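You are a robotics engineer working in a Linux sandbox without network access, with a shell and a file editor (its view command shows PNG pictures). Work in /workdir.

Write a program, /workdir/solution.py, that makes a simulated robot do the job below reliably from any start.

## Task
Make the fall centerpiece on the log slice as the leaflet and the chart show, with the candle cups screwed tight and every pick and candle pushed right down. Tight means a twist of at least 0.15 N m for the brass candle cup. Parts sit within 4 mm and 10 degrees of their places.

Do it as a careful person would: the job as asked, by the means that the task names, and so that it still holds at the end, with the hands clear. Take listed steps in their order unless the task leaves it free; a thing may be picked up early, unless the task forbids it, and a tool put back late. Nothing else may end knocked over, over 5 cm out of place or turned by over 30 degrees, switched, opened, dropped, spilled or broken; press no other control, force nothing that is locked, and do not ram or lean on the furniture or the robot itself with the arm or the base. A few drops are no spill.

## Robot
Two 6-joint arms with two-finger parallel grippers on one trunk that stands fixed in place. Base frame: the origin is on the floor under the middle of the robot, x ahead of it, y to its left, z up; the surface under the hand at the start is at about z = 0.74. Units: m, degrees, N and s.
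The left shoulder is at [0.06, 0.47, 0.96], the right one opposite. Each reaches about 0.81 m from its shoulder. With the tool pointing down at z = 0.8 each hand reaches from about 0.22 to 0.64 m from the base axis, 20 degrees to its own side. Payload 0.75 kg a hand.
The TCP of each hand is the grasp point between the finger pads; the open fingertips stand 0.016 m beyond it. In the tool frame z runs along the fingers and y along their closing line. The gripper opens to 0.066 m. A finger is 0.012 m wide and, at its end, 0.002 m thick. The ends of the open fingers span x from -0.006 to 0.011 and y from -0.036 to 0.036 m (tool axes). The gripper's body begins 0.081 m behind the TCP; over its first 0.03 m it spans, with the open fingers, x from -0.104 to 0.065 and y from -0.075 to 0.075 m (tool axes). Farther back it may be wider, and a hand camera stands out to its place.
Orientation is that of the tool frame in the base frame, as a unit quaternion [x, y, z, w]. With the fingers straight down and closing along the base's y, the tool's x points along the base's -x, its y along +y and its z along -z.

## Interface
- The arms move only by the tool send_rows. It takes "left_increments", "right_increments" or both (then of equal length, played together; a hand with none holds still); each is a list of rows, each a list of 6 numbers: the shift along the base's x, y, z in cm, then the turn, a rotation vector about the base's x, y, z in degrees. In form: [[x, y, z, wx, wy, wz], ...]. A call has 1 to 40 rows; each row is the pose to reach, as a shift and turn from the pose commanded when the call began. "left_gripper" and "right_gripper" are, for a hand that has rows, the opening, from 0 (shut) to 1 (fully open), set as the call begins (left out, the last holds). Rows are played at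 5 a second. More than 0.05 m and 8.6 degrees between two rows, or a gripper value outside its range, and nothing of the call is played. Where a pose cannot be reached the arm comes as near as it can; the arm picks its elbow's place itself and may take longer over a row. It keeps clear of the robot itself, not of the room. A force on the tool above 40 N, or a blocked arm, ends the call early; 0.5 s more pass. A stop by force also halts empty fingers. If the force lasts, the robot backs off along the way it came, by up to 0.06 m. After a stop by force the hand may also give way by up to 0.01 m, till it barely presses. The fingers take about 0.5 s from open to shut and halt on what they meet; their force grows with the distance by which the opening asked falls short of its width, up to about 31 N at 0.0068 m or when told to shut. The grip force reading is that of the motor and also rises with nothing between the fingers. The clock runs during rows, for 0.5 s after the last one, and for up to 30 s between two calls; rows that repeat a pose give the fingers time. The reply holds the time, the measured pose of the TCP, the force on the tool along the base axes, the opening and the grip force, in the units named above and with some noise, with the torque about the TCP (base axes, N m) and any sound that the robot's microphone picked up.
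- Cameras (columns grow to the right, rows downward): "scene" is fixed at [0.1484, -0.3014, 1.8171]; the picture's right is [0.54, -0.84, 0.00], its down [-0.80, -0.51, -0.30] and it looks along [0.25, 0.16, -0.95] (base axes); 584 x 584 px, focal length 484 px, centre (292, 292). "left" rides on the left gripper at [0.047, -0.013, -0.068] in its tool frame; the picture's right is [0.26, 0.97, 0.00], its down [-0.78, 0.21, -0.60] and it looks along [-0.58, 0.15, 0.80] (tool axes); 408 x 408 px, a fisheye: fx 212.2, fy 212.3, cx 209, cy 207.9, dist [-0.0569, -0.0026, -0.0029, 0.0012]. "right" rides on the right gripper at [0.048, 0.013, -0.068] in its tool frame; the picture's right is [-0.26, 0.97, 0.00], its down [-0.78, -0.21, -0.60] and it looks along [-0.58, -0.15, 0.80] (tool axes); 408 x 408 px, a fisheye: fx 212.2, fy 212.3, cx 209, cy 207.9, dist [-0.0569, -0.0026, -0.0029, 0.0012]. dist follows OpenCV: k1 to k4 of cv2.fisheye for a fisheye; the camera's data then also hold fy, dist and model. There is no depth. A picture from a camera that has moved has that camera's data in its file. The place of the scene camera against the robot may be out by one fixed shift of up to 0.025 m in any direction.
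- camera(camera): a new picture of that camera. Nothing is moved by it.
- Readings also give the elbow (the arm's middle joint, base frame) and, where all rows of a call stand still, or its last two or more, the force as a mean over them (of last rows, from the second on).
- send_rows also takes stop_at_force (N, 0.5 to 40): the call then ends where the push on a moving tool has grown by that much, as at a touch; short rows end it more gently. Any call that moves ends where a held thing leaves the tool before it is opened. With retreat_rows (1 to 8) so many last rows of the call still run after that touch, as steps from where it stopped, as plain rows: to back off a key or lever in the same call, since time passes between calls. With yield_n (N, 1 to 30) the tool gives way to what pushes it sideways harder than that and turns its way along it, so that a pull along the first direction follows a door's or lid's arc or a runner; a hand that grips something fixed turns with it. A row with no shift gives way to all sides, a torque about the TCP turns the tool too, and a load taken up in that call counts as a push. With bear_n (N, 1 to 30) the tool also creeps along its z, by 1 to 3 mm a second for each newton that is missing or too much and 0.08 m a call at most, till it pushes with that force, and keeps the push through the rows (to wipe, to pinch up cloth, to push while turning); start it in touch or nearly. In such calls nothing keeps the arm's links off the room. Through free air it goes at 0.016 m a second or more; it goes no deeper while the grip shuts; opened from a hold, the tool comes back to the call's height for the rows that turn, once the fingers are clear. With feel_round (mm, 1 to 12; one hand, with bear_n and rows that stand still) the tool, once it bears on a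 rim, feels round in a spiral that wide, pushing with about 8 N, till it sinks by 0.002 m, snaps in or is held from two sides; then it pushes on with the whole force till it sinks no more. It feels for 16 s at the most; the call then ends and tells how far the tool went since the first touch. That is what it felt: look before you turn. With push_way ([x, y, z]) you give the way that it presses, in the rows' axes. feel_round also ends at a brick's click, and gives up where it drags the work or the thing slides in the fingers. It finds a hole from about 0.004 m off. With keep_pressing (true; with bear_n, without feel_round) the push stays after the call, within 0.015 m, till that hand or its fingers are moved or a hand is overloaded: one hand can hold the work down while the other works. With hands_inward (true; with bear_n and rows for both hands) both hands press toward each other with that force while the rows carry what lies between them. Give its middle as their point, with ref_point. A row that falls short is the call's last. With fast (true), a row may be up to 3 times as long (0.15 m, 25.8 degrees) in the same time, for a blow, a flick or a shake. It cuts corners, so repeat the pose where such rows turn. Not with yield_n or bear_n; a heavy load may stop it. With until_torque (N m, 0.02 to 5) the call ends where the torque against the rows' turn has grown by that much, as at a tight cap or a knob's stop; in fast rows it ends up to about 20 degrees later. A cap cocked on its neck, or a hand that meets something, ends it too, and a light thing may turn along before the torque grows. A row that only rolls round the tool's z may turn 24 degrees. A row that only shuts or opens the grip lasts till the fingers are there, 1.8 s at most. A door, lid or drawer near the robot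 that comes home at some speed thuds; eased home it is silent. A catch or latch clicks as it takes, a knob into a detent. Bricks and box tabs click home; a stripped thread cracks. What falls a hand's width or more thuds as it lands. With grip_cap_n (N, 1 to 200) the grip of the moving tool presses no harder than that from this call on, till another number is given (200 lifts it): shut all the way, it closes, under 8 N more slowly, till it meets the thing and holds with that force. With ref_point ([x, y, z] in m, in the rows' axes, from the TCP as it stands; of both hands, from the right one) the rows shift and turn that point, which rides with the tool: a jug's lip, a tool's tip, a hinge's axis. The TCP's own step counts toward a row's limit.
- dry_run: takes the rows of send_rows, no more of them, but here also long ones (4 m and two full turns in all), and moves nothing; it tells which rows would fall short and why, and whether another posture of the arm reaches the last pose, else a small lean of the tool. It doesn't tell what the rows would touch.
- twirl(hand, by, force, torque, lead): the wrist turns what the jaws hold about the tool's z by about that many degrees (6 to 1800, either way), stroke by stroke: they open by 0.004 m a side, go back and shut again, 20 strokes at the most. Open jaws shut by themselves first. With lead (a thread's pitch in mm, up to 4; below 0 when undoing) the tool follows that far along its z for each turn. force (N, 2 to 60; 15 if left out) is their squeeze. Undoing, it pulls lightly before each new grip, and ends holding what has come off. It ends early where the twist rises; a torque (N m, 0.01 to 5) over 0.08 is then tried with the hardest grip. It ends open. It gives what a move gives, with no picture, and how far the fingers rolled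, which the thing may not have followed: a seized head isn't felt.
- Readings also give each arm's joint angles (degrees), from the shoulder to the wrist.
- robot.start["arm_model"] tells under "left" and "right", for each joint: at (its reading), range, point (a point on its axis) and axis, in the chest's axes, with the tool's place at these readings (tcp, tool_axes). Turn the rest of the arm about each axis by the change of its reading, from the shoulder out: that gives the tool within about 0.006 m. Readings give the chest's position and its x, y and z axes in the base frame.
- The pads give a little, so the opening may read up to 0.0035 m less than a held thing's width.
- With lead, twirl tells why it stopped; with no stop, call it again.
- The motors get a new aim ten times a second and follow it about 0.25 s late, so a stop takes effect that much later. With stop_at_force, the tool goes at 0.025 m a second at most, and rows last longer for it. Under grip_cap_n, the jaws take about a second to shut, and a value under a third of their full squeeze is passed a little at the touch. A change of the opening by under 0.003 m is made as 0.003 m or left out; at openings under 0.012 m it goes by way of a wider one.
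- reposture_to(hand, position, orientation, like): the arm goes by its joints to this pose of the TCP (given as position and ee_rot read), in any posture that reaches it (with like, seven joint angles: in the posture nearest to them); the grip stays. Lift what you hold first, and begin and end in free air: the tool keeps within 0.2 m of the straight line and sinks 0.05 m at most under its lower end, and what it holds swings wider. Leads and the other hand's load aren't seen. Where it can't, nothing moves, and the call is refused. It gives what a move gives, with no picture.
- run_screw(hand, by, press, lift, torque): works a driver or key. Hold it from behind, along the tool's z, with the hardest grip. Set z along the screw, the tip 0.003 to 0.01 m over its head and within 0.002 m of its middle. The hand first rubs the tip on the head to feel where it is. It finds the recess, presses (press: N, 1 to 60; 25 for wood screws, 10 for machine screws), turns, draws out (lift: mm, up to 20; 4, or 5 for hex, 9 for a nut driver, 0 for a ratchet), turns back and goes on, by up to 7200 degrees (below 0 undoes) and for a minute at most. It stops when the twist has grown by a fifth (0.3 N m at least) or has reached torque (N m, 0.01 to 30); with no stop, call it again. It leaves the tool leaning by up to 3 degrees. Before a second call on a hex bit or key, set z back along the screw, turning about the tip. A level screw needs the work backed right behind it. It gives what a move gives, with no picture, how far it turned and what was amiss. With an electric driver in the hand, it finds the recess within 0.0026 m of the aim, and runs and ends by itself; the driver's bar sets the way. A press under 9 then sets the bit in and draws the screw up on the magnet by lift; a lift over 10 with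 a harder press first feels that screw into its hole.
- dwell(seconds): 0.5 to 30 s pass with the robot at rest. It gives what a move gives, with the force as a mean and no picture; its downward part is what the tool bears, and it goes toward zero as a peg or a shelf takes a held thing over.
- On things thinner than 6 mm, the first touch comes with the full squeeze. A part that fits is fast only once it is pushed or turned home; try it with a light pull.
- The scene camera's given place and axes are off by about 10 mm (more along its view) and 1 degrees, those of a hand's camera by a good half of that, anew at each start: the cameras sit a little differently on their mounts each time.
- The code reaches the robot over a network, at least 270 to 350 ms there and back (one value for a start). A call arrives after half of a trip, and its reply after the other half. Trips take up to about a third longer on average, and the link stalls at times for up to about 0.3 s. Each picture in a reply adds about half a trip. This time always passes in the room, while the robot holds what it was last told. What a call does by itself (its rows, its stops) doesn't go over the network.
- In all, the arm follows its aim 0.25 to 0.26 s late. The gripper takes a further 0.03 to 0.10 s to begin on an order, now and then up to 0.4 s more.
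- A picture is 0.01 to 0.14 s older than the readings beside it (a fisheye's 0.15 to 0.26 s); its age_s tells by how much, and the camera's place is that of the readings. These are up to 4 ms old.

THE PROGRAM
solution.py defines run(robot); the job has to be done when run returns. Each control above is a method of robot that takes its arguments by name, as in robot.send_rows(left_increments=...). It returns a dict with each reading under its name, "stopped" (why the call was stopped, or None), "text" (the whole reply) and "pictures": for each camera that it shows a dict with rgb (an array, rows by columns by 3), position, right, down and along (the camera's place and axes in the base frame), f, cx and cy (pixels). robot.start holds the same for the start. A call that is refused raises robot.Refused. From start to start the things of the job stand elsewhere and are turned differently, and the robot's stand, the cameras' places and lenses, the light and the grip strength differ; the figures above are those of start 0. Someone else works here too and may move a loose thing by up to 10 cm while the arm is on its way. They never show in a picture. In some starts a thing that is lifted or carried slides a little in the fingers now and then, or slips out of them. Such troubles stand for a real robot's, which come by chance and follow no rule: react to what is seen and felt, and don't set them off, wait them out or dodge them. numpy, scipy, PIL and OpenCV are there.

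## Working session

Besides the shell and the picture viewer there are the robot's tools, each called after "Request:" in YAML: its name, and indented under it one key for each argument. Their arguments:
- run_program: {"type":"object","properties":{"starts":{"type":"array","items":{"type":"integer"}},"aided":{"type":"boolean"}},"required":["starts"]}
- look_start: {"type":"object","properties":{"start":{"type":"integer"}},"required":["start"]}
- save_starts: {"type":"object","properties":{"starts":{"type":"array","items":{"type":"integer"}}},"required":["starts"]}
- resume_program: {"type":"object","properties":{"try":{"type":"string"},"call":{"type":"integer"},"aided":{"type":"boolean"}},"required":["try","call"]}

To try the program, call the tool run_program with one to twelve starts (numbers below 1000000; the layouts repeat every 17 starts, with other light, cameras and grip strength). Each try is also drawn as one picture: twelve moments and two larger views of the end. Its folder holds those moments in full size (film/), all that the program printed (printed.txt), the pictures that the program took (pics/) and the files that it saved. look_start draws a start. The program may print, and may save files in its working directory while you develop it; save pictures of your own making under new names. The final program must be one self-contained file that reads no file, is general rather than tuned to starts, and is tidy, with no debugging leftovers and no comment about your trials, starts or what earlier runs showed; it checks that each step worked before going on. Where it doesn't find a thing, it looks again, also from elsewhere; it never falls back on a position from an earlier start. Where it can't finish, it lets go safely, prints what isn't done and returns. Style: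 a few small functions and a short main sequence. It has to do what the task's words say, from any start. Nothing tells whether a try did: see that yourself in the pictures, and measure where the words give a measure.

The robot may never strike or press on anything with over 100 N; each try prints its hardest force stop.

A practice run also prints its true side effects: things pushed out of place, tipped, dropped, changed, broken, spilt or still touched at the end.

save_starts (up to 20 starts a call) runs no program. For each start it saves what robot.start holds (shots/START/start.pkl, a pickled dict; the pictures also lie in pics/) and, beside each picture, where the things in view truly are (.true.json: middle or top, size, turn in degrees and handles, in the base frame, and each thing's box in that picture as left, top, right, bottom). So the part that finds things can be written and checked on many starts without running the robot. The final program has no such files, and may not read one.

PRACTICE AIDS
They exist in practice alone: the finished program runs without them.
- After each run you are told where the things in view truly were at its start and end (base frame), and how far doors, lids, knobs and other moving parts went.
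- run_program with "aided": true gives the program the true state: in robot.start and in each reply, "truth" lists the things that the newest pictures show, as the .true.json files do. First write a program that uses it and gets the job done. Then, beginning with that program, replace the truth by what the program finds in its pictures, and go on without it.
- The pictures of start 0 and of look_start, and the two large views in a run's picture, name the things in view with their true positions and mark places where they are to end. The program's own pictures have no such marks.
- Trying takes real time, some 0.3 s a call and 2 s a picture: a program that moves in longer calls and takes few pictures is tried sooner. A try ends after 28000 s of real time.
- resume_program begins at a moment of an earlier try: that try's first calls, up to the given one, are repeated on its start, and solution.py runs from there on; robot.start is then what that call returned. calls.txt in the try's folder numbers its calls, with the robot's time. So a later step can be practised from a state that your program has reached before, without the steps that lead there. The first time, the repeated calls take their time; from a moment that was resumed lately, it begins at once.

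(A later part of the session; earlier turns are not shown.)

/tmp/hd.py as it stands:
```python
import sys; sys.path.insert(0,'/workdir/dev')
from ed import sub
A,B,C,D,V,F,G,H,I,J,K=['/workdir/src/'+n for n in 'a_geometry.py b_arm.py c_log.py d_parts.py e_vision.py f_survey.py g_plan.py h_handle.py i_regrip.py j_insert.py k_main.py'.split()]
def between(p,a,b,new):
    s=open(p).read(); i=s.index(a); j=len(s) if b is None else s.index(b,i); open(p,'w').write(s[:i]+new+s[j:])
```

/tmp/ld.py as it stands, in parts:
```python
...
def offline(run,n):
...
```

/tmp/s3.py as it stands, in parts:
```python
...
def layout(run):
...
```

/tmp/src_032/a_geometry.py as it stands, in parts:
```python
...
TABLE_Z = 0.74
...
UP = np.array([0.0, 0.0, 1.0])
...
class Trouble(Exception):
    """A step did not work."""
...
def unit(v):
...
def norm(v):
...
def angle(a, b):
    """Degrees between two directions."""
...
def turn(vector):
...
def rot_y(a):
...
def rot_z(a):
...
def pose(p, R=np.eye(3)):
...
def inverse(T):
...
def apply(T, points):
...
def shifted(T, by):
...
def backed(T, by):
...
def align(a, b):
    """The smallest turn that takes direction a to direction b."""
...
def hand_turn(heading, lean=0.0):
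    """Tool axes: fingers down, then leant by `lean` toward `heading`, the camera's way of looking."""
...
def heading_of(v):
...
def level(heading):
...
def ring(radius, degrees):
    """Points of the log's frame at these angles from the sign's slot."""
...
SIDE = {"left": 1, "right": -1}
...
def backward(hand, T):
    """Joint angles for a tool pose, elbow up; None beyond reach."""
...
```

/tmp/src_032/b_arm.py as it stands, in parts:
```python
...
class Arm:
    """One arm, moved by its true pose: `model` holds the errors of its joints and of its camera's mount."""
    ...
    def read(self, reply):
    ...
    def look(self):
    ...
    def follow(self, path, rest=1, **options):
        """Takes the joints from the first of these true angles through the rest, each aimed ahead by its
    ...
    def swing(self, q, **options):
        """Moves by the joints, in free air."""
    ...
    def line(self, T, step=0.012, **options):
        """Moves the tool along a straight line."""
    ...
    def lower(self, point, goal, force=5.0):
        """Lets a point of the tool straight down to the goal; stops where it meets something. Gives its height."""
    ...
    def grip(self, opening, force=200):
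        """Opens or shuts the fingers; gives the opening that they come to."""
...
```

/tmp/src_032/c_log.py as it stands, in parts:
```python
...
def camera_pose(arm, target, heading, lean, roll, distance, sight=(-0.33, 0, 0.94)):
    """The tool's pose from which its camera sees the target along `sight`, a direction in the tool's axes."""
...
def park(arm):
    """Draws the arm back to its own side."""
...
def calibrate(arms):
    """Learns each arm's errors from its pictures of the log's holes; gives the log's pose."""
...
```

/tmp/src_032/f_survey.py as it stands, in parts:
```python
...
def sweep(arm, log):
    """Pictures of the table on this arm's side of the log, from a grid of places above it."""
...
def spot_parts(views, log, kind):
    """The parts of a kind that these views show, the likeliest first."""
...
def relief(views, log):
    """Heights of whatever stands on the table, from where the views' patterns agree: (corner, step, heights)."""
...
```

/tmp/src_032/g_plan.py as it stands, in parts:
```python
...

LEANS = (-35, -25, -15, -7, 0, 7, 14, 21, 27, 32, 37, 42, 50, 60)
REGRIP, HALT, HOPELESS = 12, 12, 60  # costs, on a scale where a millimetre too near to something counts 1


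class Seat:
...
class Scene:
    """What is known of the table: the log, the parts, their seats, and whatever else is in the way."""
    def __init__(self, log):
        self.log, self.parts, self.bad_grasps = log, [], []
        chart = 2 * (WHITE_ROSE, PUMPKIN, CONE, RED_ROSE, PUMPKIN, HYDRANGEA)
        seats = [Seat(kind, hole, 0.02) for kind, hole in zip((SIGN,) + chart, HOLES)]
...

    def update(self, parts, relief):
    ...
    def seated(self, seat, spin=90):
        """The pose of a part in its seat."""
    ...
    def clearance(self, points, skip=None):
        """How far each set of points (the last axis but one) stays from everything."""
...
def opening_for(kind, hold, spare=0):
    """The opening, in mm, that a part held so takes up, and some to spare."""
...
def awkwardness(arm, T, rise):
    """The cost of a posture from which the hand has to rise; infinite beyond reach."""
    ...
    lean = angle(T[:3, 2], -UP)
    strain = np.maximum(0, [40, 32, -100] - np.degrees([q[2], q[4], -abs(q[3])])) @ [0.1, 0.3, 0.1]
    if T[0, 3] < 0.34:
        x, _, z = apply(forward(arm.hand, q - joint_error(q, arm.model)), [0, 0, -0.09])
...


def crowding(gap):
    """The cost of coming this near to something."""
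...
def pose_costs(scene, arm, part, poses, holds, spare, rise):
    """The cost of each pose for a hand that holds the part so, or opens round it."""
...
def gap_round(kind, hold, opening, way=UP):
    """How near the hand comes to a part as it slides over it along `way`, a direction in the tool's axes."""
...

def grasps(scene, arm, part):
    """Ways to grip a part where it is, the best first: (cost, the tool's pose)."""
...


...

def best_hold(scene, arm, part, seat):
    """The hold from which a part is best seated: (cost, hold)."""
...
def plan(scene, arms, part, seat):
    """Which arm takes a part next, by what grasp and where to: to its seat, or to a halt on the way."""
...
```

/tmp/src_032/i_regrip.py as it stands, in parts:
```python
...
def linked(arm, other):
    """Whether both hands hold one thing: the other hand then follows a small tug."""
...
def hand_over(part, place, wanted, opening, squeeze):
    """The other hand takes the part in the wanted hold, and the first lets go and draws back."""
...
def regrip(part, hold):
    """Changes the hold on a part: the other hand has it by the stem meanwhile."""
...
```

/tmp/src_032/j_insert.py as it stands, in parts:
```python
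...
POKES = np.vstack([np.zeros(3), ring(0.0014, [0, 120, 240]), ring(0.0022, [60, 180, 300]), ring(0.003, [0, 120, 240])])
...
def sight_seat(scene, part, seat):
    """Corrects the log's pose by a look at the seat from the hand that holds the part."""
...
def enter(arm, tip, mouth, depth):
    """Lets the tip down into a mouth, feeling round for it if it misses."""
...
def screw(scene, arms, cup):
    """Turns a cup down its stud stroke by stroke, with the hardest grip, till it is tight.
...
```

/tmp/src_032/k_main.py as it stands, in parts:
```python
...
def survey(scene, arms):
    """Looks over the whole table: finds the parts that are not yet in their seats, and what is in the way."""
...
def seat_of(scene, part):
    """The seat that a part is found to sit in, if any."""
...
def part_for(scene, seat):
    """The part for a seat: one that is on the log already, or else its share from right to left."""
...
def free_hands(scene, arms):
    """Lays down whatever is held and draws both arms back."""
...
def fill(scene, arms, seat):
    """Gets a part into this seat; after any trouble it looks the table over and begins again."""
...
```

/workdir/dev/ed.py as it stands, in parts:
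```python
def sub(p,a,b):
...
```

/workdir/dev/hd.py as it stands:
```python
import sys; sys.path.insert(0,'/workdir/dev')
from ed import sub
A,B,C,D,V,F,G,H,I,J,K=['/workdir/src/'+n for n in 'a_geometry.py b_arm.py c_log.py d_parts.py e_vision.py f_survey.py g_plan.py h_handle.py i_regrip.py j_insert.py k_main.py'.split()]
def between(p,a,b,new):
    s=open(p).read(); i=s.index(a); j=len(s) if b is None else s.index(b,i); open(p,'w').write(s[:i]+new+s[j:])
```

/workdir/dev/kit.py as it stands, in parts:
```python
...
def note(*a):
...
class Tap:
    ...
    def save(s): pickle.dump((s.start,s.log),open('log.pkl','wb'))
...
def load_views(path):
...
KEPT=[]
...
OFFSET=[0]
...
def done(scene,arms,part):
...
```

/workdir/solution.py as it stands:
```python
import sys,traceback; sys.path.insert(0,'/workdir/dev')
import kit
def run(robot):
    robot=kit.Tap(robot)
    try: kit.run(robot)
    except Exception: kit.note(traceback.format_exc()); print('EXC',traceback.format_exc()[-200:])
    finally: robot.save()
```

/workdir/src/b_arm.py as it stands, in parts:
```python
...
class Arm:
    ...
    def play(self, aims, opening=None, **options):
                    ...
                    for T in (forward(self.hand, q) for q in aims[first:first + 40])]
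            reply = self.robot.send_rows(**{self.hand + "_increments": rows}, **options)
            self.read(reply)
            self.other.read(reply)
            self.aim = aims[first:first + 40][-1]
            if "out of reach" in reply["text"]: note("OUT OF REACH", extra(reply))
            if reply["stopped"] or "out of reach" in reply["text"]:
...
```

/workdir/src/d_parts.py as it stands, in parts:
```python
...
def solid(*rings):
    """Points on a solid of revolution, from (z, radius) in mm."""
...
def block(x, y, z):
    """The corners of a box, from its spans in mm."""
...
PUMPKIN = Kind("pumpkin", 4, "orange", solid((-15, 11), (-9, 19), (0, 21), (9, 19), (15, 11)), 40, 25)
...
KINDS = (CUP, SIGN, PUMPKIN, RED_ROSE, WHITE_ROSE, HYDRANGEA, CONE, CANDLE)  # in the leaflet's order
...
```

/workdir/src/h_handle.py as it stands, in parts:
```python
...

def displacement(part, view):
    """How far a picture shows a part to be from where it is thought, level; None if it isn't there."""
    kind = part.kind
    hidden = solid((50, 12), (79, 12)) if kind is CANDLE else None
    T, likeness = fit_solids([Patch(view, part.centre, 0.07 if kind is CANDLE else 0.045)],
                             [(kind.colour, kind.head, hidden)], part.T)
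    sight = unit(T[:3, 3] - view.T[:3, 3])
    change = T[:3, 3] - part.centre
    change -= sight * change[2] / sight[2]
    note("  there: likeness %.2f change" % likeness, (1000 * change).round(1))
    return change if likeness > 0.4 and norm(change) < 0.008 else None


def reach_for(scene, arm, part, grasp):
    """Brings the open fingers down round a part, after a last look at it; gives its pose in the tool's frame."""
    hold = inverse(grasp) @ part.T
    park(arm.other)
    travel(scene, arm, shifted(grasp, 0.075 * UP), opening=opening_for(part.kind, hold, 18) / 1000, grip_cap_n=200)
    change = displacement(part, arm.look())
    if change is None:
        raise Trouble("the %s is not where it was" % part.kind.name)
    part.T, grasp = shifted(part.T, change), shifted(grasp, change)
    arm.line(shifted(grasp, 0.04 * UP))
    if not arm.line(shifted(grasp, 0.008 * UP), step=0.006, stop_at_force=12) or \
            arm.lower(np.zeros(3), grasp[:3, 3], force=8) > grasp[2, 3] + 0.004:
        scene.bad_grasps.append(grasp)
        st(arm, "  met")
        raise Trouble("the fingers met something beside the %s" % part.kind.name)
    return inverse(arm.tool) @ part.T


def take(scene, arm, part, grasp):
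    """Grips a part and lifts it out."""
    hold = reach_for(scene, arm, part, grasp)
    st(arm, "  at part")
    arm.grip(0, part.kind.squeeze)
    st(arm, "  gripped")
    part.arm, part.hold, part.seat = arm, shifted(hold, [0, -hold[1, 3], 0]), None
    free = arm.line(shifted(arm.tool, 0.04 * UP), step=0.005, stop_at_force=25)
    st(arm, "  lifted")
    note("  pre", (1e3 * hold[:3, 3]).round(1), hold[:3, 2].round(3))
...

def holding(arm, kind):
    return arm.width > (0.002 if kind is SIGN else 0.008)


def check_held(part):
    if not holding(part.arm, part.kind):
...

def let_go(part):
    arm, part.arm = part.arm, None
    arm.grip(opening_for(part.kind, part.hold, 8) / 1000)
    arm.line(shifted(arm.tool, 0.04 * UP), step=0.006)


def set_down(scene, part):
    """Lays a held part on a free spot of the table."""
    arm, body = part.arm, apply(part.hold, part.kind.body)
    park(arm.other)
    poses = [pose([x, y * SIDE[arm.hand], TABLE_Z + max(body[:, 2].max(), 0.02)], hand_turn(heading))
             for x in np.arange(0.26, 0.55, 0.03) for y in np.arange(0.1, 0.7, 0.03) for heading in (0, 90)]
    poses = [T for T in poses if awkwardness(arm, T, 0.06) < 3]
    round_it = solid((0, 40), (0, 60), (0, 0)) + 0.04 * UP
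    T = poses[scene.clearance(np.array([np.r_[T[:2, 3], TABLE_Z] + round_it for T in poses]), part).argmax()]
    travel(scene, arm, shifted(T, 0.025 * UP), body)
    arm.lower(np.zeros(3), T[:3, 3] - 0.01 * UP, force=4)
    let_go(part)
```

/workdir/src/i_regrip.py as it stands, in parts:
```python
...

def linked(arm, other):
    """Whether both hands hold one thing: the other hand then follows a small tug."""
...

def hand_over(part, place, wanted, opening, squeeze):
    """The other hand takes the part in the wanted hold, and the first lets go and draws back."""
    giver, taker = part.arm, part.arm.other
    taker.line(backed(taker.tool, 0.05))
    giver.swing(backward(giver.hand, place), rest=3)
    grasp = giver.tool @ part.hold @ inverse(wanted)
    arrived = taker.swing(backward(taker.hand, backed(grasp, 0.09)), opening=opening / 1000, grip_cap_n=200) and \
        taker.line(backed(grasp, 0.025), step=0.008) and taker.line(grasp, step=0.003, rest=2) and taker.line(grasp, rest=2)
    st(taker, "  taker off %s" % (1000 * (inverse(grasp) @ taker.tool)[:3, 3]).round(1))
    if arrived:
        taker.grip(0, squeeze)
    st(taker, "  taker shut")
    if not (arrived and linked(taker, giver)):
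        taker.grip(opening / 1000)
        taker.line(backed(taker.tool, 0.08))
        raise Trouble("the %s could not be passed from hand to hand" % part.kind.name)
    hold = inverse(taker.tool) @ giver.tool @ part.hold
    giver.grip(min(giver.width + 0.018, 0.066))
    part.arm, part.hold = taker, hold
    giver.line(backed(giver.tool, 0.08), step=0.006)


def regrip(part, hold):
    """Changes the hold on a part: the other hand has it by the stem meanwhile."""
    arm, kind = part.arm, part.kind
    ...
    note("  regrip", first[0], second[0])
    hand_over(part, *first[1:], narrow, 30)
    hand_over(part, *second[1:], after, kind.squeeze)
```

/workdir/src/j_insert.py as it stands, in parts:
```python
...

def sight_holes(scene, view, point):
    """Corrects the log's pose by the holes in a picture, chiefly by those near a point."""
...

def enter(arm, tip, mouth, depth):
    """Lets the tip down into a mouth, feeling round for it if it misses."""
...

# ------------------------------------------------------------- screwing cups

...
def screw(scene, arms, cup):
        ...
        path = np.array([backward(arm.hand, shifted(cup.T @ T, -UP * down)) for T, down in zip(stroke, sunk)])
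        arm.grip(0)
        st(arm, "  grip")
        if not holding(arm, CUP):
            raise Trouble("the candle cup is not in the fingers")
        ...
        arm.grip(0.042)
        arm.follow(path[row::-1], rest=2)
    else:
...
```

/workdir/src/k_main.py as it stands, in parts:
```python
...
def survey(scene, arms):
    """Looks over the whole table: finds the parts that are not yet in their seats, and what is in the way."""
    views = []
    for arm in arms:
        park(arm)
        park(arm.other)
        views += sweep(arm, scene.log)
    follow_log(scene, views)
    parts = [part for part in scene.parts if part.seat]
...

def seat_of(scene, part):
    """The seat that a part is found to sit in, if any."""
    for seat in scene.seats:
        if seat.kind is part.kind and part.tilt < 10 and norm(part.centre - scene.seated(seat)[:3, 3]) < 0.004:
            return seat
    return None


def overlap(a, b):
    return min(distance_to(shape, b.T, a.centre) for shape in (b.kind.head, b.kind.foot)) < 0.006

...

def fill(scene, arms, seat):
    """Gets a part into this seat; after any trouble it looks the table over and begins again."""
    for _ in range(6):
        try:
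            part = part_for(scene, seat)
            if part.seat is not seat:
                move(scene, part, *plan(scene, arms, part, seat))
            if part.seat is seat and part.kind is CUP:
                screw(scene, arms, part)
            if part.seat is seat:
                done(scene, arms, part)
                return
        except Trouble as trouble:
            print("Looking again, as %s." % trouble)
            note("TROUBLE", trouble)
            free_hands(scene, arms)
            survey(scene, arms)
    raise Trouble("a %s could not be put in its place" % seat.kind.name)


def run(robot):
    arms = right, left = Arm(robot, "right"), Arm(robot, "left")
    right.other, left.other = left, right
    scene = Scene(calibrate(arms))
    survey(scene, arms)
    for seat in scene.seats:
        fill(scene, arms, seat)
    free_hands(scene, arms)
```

```bash
cd /workdir && cat > /tmp/e2.py <<'E'
exec(open('/workdir/dev/hd.py').read())
# planning
sub(G,'''LEANS = (-35, -25, -15, -7, 0, 7, 14, 21, 27, 32, 37, 42, 50, 60)
''','''LEANS = (-35, -25, -15, -7, 0, 7, 14, 21, 27, 32, 37, 42, 50, 60)
SLANTS = (0, -10, 10, -20, 20)  # sideways, for picks
GIVE = 4  # degrees that a part may lean as it goes in
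''')
sub(G,'''    strain = np.maximum(0, [40, 32, -100] - np.degrees([q[2], q[4], -abs(q[3])])) @ [0.1, 0.3, 0.1]
''','''    strain = np.maximum(0, [40, 32, -100, -160] - np.degrees([q[2], q[4], -abs(q[3]), -abs(q[5])])) @ [0.25, 0.3, 0.1, 0.3]
''')
between(G,'def grasps(scene','def best_hold(','''def way_out(T):
    """The way by which the fingers slide off what is between them: upward, in their own plane."""
    return unit(UP - T[2, 1] * T[:3, 1])


def slants(kind):
    return [turn([np.radians(slant), 0, 0]) for slant in (SLANTS if kind.is_pick else [0])]


def grasps(scene, arm, part):
    """Ways to grip a part where it is, the best first: (cost, the tool's pose)."""
    kind = part.kind
    first = heading_of(part.T[:3, 0] if part.tilt < 8 else part.axis)
    poses = [pose(part.centre + 0.003 * UP * kind.is_pick, hand_turn(first + heading, lean) @ slant)
             for heading in range(0, 360, 90 if kind is SIGN else 15) for lean in LEANS
             for slant in slants(kind)[:5 if part.tilt < 8 else 1]]
    holds = [inverse(T) @ part.T for T in poses]
    costs = pose_costs(scene, arm, part, poses, holds, 18, 0.04)
    for i in np.flatnonzero(costs < HOPELESS):
        T, hold = poses[i], holds[i]
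        costs[i] += (20 if kind.is_pick else 600) * hold[1, 2] ** 2
        costs[i] += crowding(gap_round(kind, hold, opening_for(kind, hold, 18), -way_out(T) @ T[:3, :3]) + 0.004)
        costs[i] += 10 * sum(norm(bad[:3, 3] - part.centre) < 0.02 and angle(T[:3, 0], bad[:3, 0]) < 25
                             for bad in scene.bad_grasps)
    return [(costs[i], poses[i]) for i in np.argsort(costs) if costs[i] < HOPELESS]


def placing(scene, arm, part, hold, seat, give=0):
    """The best way to seat a part that is held so, if need be with a lean of `give` degrees: (cost, the tool's pose)."""
    tip = part.kind.tip
    leans = [np.zeros(3)] + (list(np.radians(give) * directions(12)) if give else [])
    upright = [scene.seated(seat, spin) for spin in ([90] if part.kind is SIGN else range(0, 360, 10))]
    poses = [T @ pose(tip, turn(lean)) @ pose(-tip) @ inverse(hold) for lean in leans for T in upright]
    costs = pose_costs(scene, arm, part, poses, [hold] * len(poses), 8, seat.depth + 0.02)
    costs[len(upright):] += give
    return costs.min() + 20 * hold[1, 2] ** 2, poses[costs.argmin()]


def upright_holds(kind):
    return [inverse(pose([0, 0, -0.003 * kind.is_pick], rot_z(spin) @ rot_y(-np.radians(lean)) @ slant))
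            for lean in LEANS for slant in slants(kind) for spin in ((0, np.pi) if kind is SIGN else (0,))]


''')
# handling
between(H,'def displacement(','def take(','''def displacement(part, view):
    """How far a picture shows a part to be from where it is thought, level; None if it isn't there."""
    kind = part.kind
    hidden = solid((50, 12), (79, 12)) if kind is CANDLE else None
    T, likeness = fit_solids([Patch(view, part.centre, 0.07 if kind is CANDLE else 0.045)],
                             [(kind.colour, kind.head, hidden)], part.T)
    sight = unit(T[:3, 3] - view.T[:3, 3])
    change = T[:3, 3] - part.centre
    change -= sight * (change @ sight)
    note("  there: likeness %.2f change" % likeness, (1000 * change).round(1))
    return change * [1, 1, 0] if likeness > 0.4 and norm(change) < 0.008 else None


def is_there(scene, arm, part):
    """Whether a part that was just let go is seen in its place, from where the hand is or else from the front."""
    if displacement(part, arm.look()) is not None:
        return True
    travel(scene, arm, shifted(camera_pose(arm, part.centre, 0, 35, 0, 0.25, (-0.1, 0, 1)), 0.02 * UP))
    return displacement(part, arm.look()) is not None


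def reach_for(scene, arm, part, grasp):
    """Brings the open fingers down round a part, after a last look at it; gives its pose in the tool's frame."""
    hold, out = inverse(grasp) @ part.T, way_out(grasp)
    park(arm.other)
    travel(scene, arm, shifted(grasp, 0.075 * out), opening=opening_for(part.kind, hold, 18) / 1000, grip_cap_n=200)
    change = displacement(part, arm.look())
    if change is None:
        scene.bad_grasps.append(grasp)
        raise Trouble("the %s is not where it was" % part.kind.name)
    part.T, grasp = shifted(part.T, change), shifted(grasp, change)
    arm.line(shifted(grasp, 0.04 * out))
    if not arm.line(shifted(grasp, 0.008 * out), step=0.006, stop_at_force=12) or \\
            arm.lower(np.zeros(3), grasp[:3, 3], force=8) > grasp[2, 3] + 0.004:
        scene.bad_grasps.append(grasp)
        st(arm, "  met")
        raise Trouble("the fingers met something beside the %s" % part.kind.name)
    return inverse(arm.tool) @ part.T


''')
between(H,'def holding(','def check_held','''def holding(arm, kind):
    return arm.width > (0.002 if kind is SIGN else 0.008)


''')
between(H,'def let_go(',None,'''def let_go(part):
    arm, part.arm = part.arm, None
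    arm.grip(opening_for(part.kind, part.hold, 8) / 1000)
    arm.line(shifted(arm.tool, 0.04 * way_out(arm.tool)), step=0.006)


def set_down(scene, part):
    """Leaves a held part on a free spot of the table, on its foot if the hold allows."""
    arm, body = part.arm, apply(part.hold, part.kind.body)
    upright = align(part.hold[:3, 2], UP + 1e-6) if part.hold[2, 2] > 0.7 else np.eye(3)
    height = TABLE_Z + max((body @ upright[2]).max(), 0.02)
    spots = scene.log[:3, 3] * [1, 1, 0] + block(np.arange(-140, 90, 25), SIDE[arm.hand] * np.arange(200, 520, 25), 0)
    room = scene.clearance(spots[:, None] + solid((790, 0), (790, 35), (790, 60)), part)
    poses = [pose(spot + height * UP, hand_turn(heading) @ upright) for spot in spots for heading in range(0, 360, 60)]
    costs = pose_costs(scene, arm, part, poses, [part.hold] * len(poses), 8, 0.06) - 1000 * np.repeat(room, 6)
    T = poses[costs.argmin()]
    park(arm.other)
    travel(scene, arm, shifted(T, 0.025 * UP), body)
    arm.lower(np.zeros(3), T[:3, 3] - 0.01 * UP, force=4)
    let_go(part)
''')
# regrip
between(I,'def linked(','def regrip(','''def hand_over(part, place, wanted, opening, squeeze):
    """The other hand takes the part in the wanted hold, and the first lets go and draws back.
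    False if its fingers came upon nothing; the first then keeps the part."""
    giver, taker = part.arm, part.arm.other
    taker.line(backed(taker.tool, 0.05))
    giver.swing(backward(giver.hand, place), rest=3)
    grasp = giver.tool @ part.hold @ inverse(wanted)
    arrived = taker.swing(backward(taker.hand, backed(grasp, 0.09)), opening=opening / 1000, grip_cap_n=200) and \\
        taker.line(backed(grasp, 0.025), step=0.008) and taker.line(grasp, step=0.003, rest=2) and taker.line(grasp, rest=2)
    st(taker, "  taker off %s" % (1000 * (inverse(grasp) @ taker.tool)[:3, 3]).round(1))
    if not arrived or taker.grip(0, squeeze) < 0.0007:
        st(taker, "  taker missed")
        taker.grip(opening / 1000)
        taker.line(backed(taker.tool, 0.08))
        return False
    st(taker, "  taker shut")
    hold = inverse(taker.tool) @ giver.tool @ part.hold
    giver.grip(min(giver.width + 0.018, 0.066))
    part.arm, part.hold = taker, hold
    giver.line(backed(giver.tool, 0.08), step=0.006)
    return True


''')
sub(I,'''    hand_over(part, *first[1:], narrow, 30)
    hand_over(part, *second[1:], after, kind.squeeze)
''','''    if hand_over(part, *first[1:], narrow, 30) and not hand_over(part, *second[1:], after, kind.squeeze):
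        raise Trouble("the %s could not be passed from hand to hand" % kind.name)
''')
# insertion
between(J,'POKES = ','def sight_holes','''POKES = ring(0.001 * np.sqrt(np.arange(11))[:, None], 137.5 * np.arange(11))


''')
between(J,'def enter(','# ------------------------------------------------------------- screwing','''def enter(arm, tip, mouth, pokes):
    """Lets the tip down at these places round a mouth, till it sinks well below the rim."""
    rim = mouth[2] - 0.003
    for offset in pokes:
        low = arm.lower(tip, mouth + offset - 0.012 * UP)
        st(arm, "  poke %s" % (1000 * (apply(arm.tool, tip) - mouth)).round(1))
        if not rim - 0.003 < low < mouth[2] + 0.009:
            return low < rim
        rim = max(rim, low)
        arm.line(shifted(arm.tool, (rim + 0.008 - low) * UP), step=0.004)
    return False


def insert(scene, part, seat, attempt):
    """Puts a held part into its seat and pushes it right down. False if it didn't go in; it is then lifted clear."""
    arm, kind, tip = part.arm, part.kind, apply(part.hold, part.kind.tip)
    in_log = inverse(scene.log) @ placing(scene, arm, part, part.hold, seat, GIVE)[1]
    T = scene.log @ in_log
    aside = 0.022 * unit(T[:3, 0] * [1, 1, 0]) * (part.hold[0, 2] < 0.3)
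    park(arm.other)
    travel(scene, arm, shifted(T, (seat.depth + 0.04) * UP - aside), apply(part.hold, kind.body))
    check_held(part)
    if not sight_seat(scene, part, seat):
        raise Trouble("the place for the %s is not to be seen" % kind.name)
    T, mouth, pokes = scene.log @ in_log, apply(scene.log, seat.mouth), POKES @ rot_z(attempt)
    if kind is CUP:  # it sinks so little that the stud's top is felt first, to compare
        pokes = np.vstack([0.005 * T[:3, 1] * [1, 1, 0], pokes])
    near = all(arm.line(shifted(T, (seat.depth + gap) * UP), step=0.005, stop_at_force=14) for gap in (0.02, 0.012))
    if near and (seat.depth == 0 or enter(arm, tip, mouth, pokes)):
        low = arm.lower(tip, np.r_[apply(arm.tool, tip)[:2], mouth[2] - seat.depth - 0.008], force=kind.push)
        st(arm, "  pushed %s" % (1000 * (apply(arm.tool, tip) - mouth)).round(1))
        check_held(part)
        if low < mouth[2] - seat.depth + 0.0065:
            return True
    arm.line(shifted(arm.tool, 0.035 * UP), step=0.005)
    return False


def move(scene, part, arm, grasp, seat):
    """Takes a part, learns how it is held, turns it in the hands if need be, and leaves it in a seat."""
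    take(scene, arm, part, grasp)
    least, better = best_hold(scene, arm, part, seat)
    for attempt in range(6):
        measure(scene, part)
        cost = placing(scene, arm, part, part.hold, seat, GIVE)[0]
        note("  cost %.1f least %.1f" % (cost, least))
        if cost > least + REGRIP * (1 + attempt):
            regrip(part, better)
        elif insert(scene, part, seat, attempt):
            part.T = scene.seated(seat)
            let_go(part)
            if not is_there(scene, arm, part):
                raise Trouble("the %s did not stay in its place" % part.kind.name)
            part.seat = seat
            return
    raise Trouble("the %s does not go into its place" % part.kind.name)


''')
sub(J,'''        arm.grip(0)
        st(arm, "  grip")
''','''        arm.follow([arm.joints, path[0]], rest=2)
        arm.grip(0)
        st(arm, "  grip")
''')
sub(J,'''arm.follow(path[row::-1], rest=2)''','''arm.follow([arm.joints, *path[row::-1]])''')
# main
between(K,'def seat_of(','def overlap','''def seat_of(scene, part):
    """The seat that a part is found to sit in, if any."""
    for seat in scene.seats:
        if seat.kind is part.kind and (np.abs(part.centre - scene.seated(seat)[:3, 3]) < [0.006, 0.006, 0.008]).all():
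            part.T = scene.seated(seat)
            return seat
    return None


''')
E
python3 /tmp/e2.py && cat > /tmp/s4.py <<'E'
exec(open('/tmp/s3.py').read().split('if __name__')[0])
kit.NOTE[0]=open('/dev/null','w')
for run in sorted(SURVEYS,key=lambda r:int(r.split('start')[1]))[int(sys.argv[1])::2]:
    sc,arms=layout(run); out='%2s:'%(run.split('start')[1]); t=time.process_time()
    for seat in sc.seats:
        part=part_for(sc,seat)
        while part.seat is not seat:
            arm,g,goal=plan(sc,arms,part,seat); hold=inverse(g)@part.T
            c=placing(sc,arm,part,hold,goal)[0]; l=best_hold(sc,arm,part,goal)[0]; gc=[c_ for c_,T in grasps(sc,arm,part) if np.allclose(T,g)][0]
            if gc+c>6 or goal is not seat or abs(hold[1,2])>0.1: out+=' %s%s%s g%d p%d%s%s'%(seat.kind.name[:4].strip(),arm.hand[0].upper(),'h'*(goal is not seat),gc,min(c,99),'/%d'%l*bool(c>l+12),' s%d'%np.degrees(np.arcsin(hold[1,2]))*bool(abs(hold[1,2])>0.1))+','
            part.T,part.seat=sc.seated(goal),goal
    print(out,'cpu %d'%(time.process_time()-t),flush=True)
E
(OMP_NUM_THREADS=1 python3 /tmp/s4.py 0 & OMP_NUM_THREADS=1 python3 /tmp/s4.py 1; wait)
```

```text
 1: pumpL g4 p4, redR g6 p99/0 s29, redL g5 p6, hydrLh g0 p0, hydrR g4 p10 s8, pineR g5 p99/0 s-14, candL g7 p7, cpu 51
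 0: candR g22 p2, candL g6 p2, redL g8 p99/0 s-29, hydrLh g0 p0, candL g3 p4, cpu 67
 4: signL g5 p99/2, pumpL g11 p99/7 s-14, redR g11 p99/0 s-43, redL g8 p4, hydrLh g1 p1, hydrR g1 p2 s-9, candLh g3 p3, candL g3 p3, cpu 63
 2: candR g46 p2, candR g25 p2, signL g3 p8, pumpR g4 p87/0 s-14, redR g6 p5, redL g11 p99/0 s-29, cpu 84
 8: candR g6 p2, pumpR g0 p99/0, pumpL g2 p4, redR g2 p99/0, redL g11 p99/1 s-43, hydrLh g0 p0, hydrR g2 p2 s9, candL g7 p7, cpu 65
 7: pumpR g0 p51/0, redR g4 p2, hydrR g2 p3, cpu 48
10: candR g6 p0, signL g4 p2, pumpL g4 p4, redR g6 p99/0 s29, hydrLh g0 p0, hydrR g3 p6 s8, pineR g11 p99/0 s38, candL g7 p7, cpu 54
 9: redR g6 p98/0 s-26, redL g0 p99/1, hydrR g2 p4, hydrL g8 p9 s-15, candL g3 p3, cpu 58
15: pumpL g5 p99/0 s-29, redR g7 p6, redL g2 p99/0 s-14, hydrL g4 p6 s-8, candL g3 p3, cpu 68
13: signL g1 p99/5, pumpR g4 p4 s8, redR g0 p57/0, redL g0 p99/3, hydrLh g2 p2, candR g11 p11, candL g7 p7, cpu 62
```

```bash
cd /workdir && cat > /tmp/e3.py <<'E'
exec(open('/workdir/dev/hd.py').read())
between(K,'def fill(',None,'''def fill(scene, arms, seat):
    """Gets a part into this seat; after any trouble it looks the table over and begins again."""
    lost = not scene.parts
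    for _ in range(7):
        try:
            if lost:
                free_hands(scene, arms)
                survey(scene, arms)
                lost = False
            part = part_for(scene, seat)
            if part.seat is not seat:
                move(scene, part, *plan(scene, arms, part, seat))
            if part.seat is seat and part.kind is CUP:
                screw(scene, arms, part)
            if part.seat is seat:
                done(scene, arms, part)
                return
        except Trouble as trouble:
            print("Looking again, as %s." % trouble)
            note("TROUBLE", trouble)
            lost = True
    raise Trouble("a %s could not be put in its place" % seat.kind.name)


def run(robot):
    arms = right, left = Arm(robot, "right"), Arm(robot, "left")
    right.other, left.other = left, right
    scene = Scene(np.eye(4))
    to_do = list(scene.seats)
    try:
        try:
            scene.log = calibrate(arms)
            while to_do:
                fill(scene, arms, to_do[0])
                to_do.pop(0)
        finally:
            free_hands(scene, arms)
    except Trouble as trouble:
        print("Stopped, as %s." % trouble)
    print("Not done: %s." % ", ".join(seat.kind.name for seat in to_do) if to_do else "The centerpiece is done.")
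''')
sub(K,'''    views = []
    for arm in arms:
        park(arm)
        park(arm.other)
        views += sweep(arm, scene.log)
''','''    views, aside = [], 0.03 * level(137.5 * scene.surveys) * (scene.surveys > 0)
    scene.surveys += 1
    for arm in arms:
        park(arm.other)
        views += sweep(arm, shifted(scene.log, aside))
''')
sub(G,'''        self.log, self.parts, self.bad_grasps = log, [], []
''','''        self.log, self.parts, self.bad_grasps, self.surveys = log, [], [], 0
''')
sub(B,'''            reply = self.robot.send_rows(**{self.hand + "_increments": rows}, **options)
''','''            try:
                reply = self.robot.send_rows(**{self.hand + "_increments": rows}, **options)
            except self.robot.Refused as refusal:
                raise Trouble("a move was refused (%s)" % refusal)
''')
E
python3 /tmp/e3.py; cat > build.py <<'E'
"""python3 build.py debug|final -> solution.py"""
import sys,glob,re,ast
src='\n\n'.join(open(f).read().rstrip('\n')+'\n' for f in sorted(glob.glob('/workdir/src/*.py')))
if sys.argv[1]=='debug':
    kit=open('/workdir/dev/kit.py').read()
    want={'note','Tap','extra','st','save_views','tru','trus','keep','snapshot','saved','done'}
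    body='\n'.join(ast.get_source_segment(kit,n) for n in ast.parse(kit).body if getattr(n,'name',None) in want)
    src+='\n\nimport pickle,time,traceback\nnp.set_printoptions(precision=4,suppress=True,linewidth=170)\nNOTE=[None];KEPT=[];OFFSET=[0]\n'+body+'''
_run=run
def run(robot):
    robot=Tap(robot)
    try: _run(robot)
    except Exception: note(traceback.format_exc()); print('EXC',traceback.format_exc()[-200:])
    finally: robot.save()
'''
else:
    src=''.join(l for l in src.splitlines(True) if not re.match(r'\s*(if .*: )?(note|st|keep|saved|done)\(',l))
open(sys.argv[2] if len(sys.argv)>2 else '/workdir/solution.py','w').write(src); ast.parse(src); print(len(src.splitlines()),'lines')
E
python3 build.py debug; python3 build.py final /tmp/final.py; python3 -m pyflakes /tmp/final.py 2>&1 | head; cat > /tmp/s5.py <<'E'
exec(open('/tmp/ld.py').read())
import resource
rss=lambda:resource.getrusage(resource.RUSAGE_SELF).ru_maxrss//1024
sc,arms=offline('032_start9',165); print(rss()); vs=load_views('runs/032_start9/views0165.pkl'); print(rss())
found=[p for k in KINDS for p in spot_parts(vs,sc.log,k)]; print(rss()); r=relief(vs,sc.log); print(rss()); sc.update(sc.parts,r); print(rss())
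s=sc.seats[4]; plan(sc,arms,part_for(sc,s),s); print(rss())
E
python3 /tmp/s5.py; free -m; df -h /workdir | tail -1; du -sh runs/032_start15
```

```text
1683 lines
1601 lines
python3.13: No module named pyflakes
100
113
246
283
337
plan pumpkin right  [2.8 inf]
337
               total        used        free      shared  buff/cache   available
Mem:            3984         398        3469          13         355        3586
Swap:              0           0           0
/dev/vda        252G  5.1G   77G   7% /
271M	runs/032_start15
```

```bash
cd /workdir && cat > /tmp/e3.py <<'E'
exec(open('/workdir/dev/hd.py').read())
sub(H,'''from where the hand is or else from the front."""''','''from where the hand is or else from farther off."""''')
sub(H,'''    travel(scene, arm, shifted(camera_pose(arm, part.centre, 0, 35, 0, 0.25, (-0.1, 0, 1)), 0.02 * UP))
''','''    poses = [camera_pose(arm, part.centre, heading, 35, 0, 0.27, (-0.1, 0, 1)) for heading in (0, 35, -35, 180, 145, -145)]
    travel(scene, arm, min(poses, key=lambda T: awkwardness(arm, T, 0)))
''')
E
python3 /tmp/e3.py; python3 build.py debug; cat > /tmp/s6.py <<'E'
exec(open('/tmp/ld.py').read())
sc,arms=offline('032_start9',1273)
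for c in ([0.22,-0.11,0.795],[0.37,-0.02,0.795],[0.6,0,0.8]):
  for arm in arms:
    ps=[camera_pose(arm,np.array(c),h,35,0,0.27,(-0.1,0,1)) for h in (0,35,-35,180,145,-145)]; print(c,arm.hand,[round(awkwardness(arm,T,0),1) for T in ps],ps[0][:3,3])
kit.park=lambda a:None; kit.travel=lambda s,a,T,b:print('travel',T[:3,3],angle(T[:3,2],-UP)); kit.let_go=lambda p:None
for arm in arms:
  arm.lower=lambda *a,**k:None
  for k in (CUP,CANDLE,PUMPKIN,SIGN):
    p=Part(k,np.eye(4),1); p.arm=arm; p.hold=upright_holds(k)[len(upright_holds(k))//2]; set_down(sc,p)
E
python3 /tmp/s6.py; cat > /tmp/undef.py <<'E'
import ast,sys,builtins,symtable
src=open(sys.argv[1]).read(); top=symtable.symtable(src,'x','exec'); G={s.get_name() for s in top.get_symbols() if s.is_assigned() or s.is_imported() or s.is_namespace()}
used=set()
def walk(t):
    for s in t.get_symbols():
        if s.is_global() and s.is_referenced() or t is top and s.is_referenced():
            used.add(s.get_name())
            if s.get_name() not in G and not hasattr(builtins,s.get_name()): print('undefined',s.get_name(),t.get_name())
        elif t.get_type()=='function' and s.is_assigned() and not s.is_referenced() and s.get_name()!='_' and not any(s.get_name() in [x.get_name() for x in c.get_symbols()] for c in t.get_children()): print('unused local',s.get_name(),t.get_name())
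    for c in t.get_children(): walk(c)
walk(top); print('unused',G-used)
E
python3 build.py final /tmp/final.py; python3 /tmp/undef.py /tmp/final.py
```

```text
1684 lines
[0.22, -0.11, 0.795] right [np.float64(4.5), np.float64(4.5), np.float64(4.5), np.float64(4.5), np.float64(4.5), inf] [ 0.1197 -0.1261  0.9784]
[0.22, -0.11, 0.795] left [inf, inf, np.float64(4.5), inf, inf, inf] [ 0.11   -0.0996  0.9773]
[0.37, -0.02, 0.795] right [np.float64(4.5), np.float64(4.5), inf, inf, inf, inf] [ 0.2697 -0.0361  0.9784]
[0.37, -0.02, 0.795] left [np.float64(4.5), inf, np.float64(4.5), inf, inf, inf] [ 0.26   -0.0096  0.9773]
[0.6, 0, 0.8] right [np.float64(4.9), np.float64(4.5), inf, inf, inf, inf] [ 0.4997 -0.0161  0.9834]
[0.6, 0, 0.8] left [np.float64(4.6), inf, np.float64(4.5), inf, inf, inf] [0.49   0.0104 0.9823]
travel [ 0.3495 -0.4721  0.788 ] 20.99994270488033
travel [ 0.3495 -0.4721  0.844 ] 20.99994270488033
travel [ 0.3495 -0.4721  0.808 ] 20.99994270488033
travel [ 0.3495 -0.4721  0.8085] 20.99994270488033
travel [0.3495 0.3529 0.788 ] 20.99994270488033
travel [0.3495 0.3529 0.844 ] 20.99994270488033
travel [0.3495 0.3529 0.808 ] 20.99994270488033
travel [0.3495 0.3529 0.8085] 20.99994270488033
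1602 lines
unused local start play
unused local start swing
unused local outward sight_log
unused local models misfits
unused local place misfits
unused local a solid
unused local side clear_pixels
unused local inner clear_pixels
unused local face lettering
unused local z finger_points
unused local half_width finger_points
unused local thickness finger_points
unused local first grasps
unused local tip placing
unused local height set_down
unused local wanted regrip
unused local lean best_stroke
unused {'run'}
```

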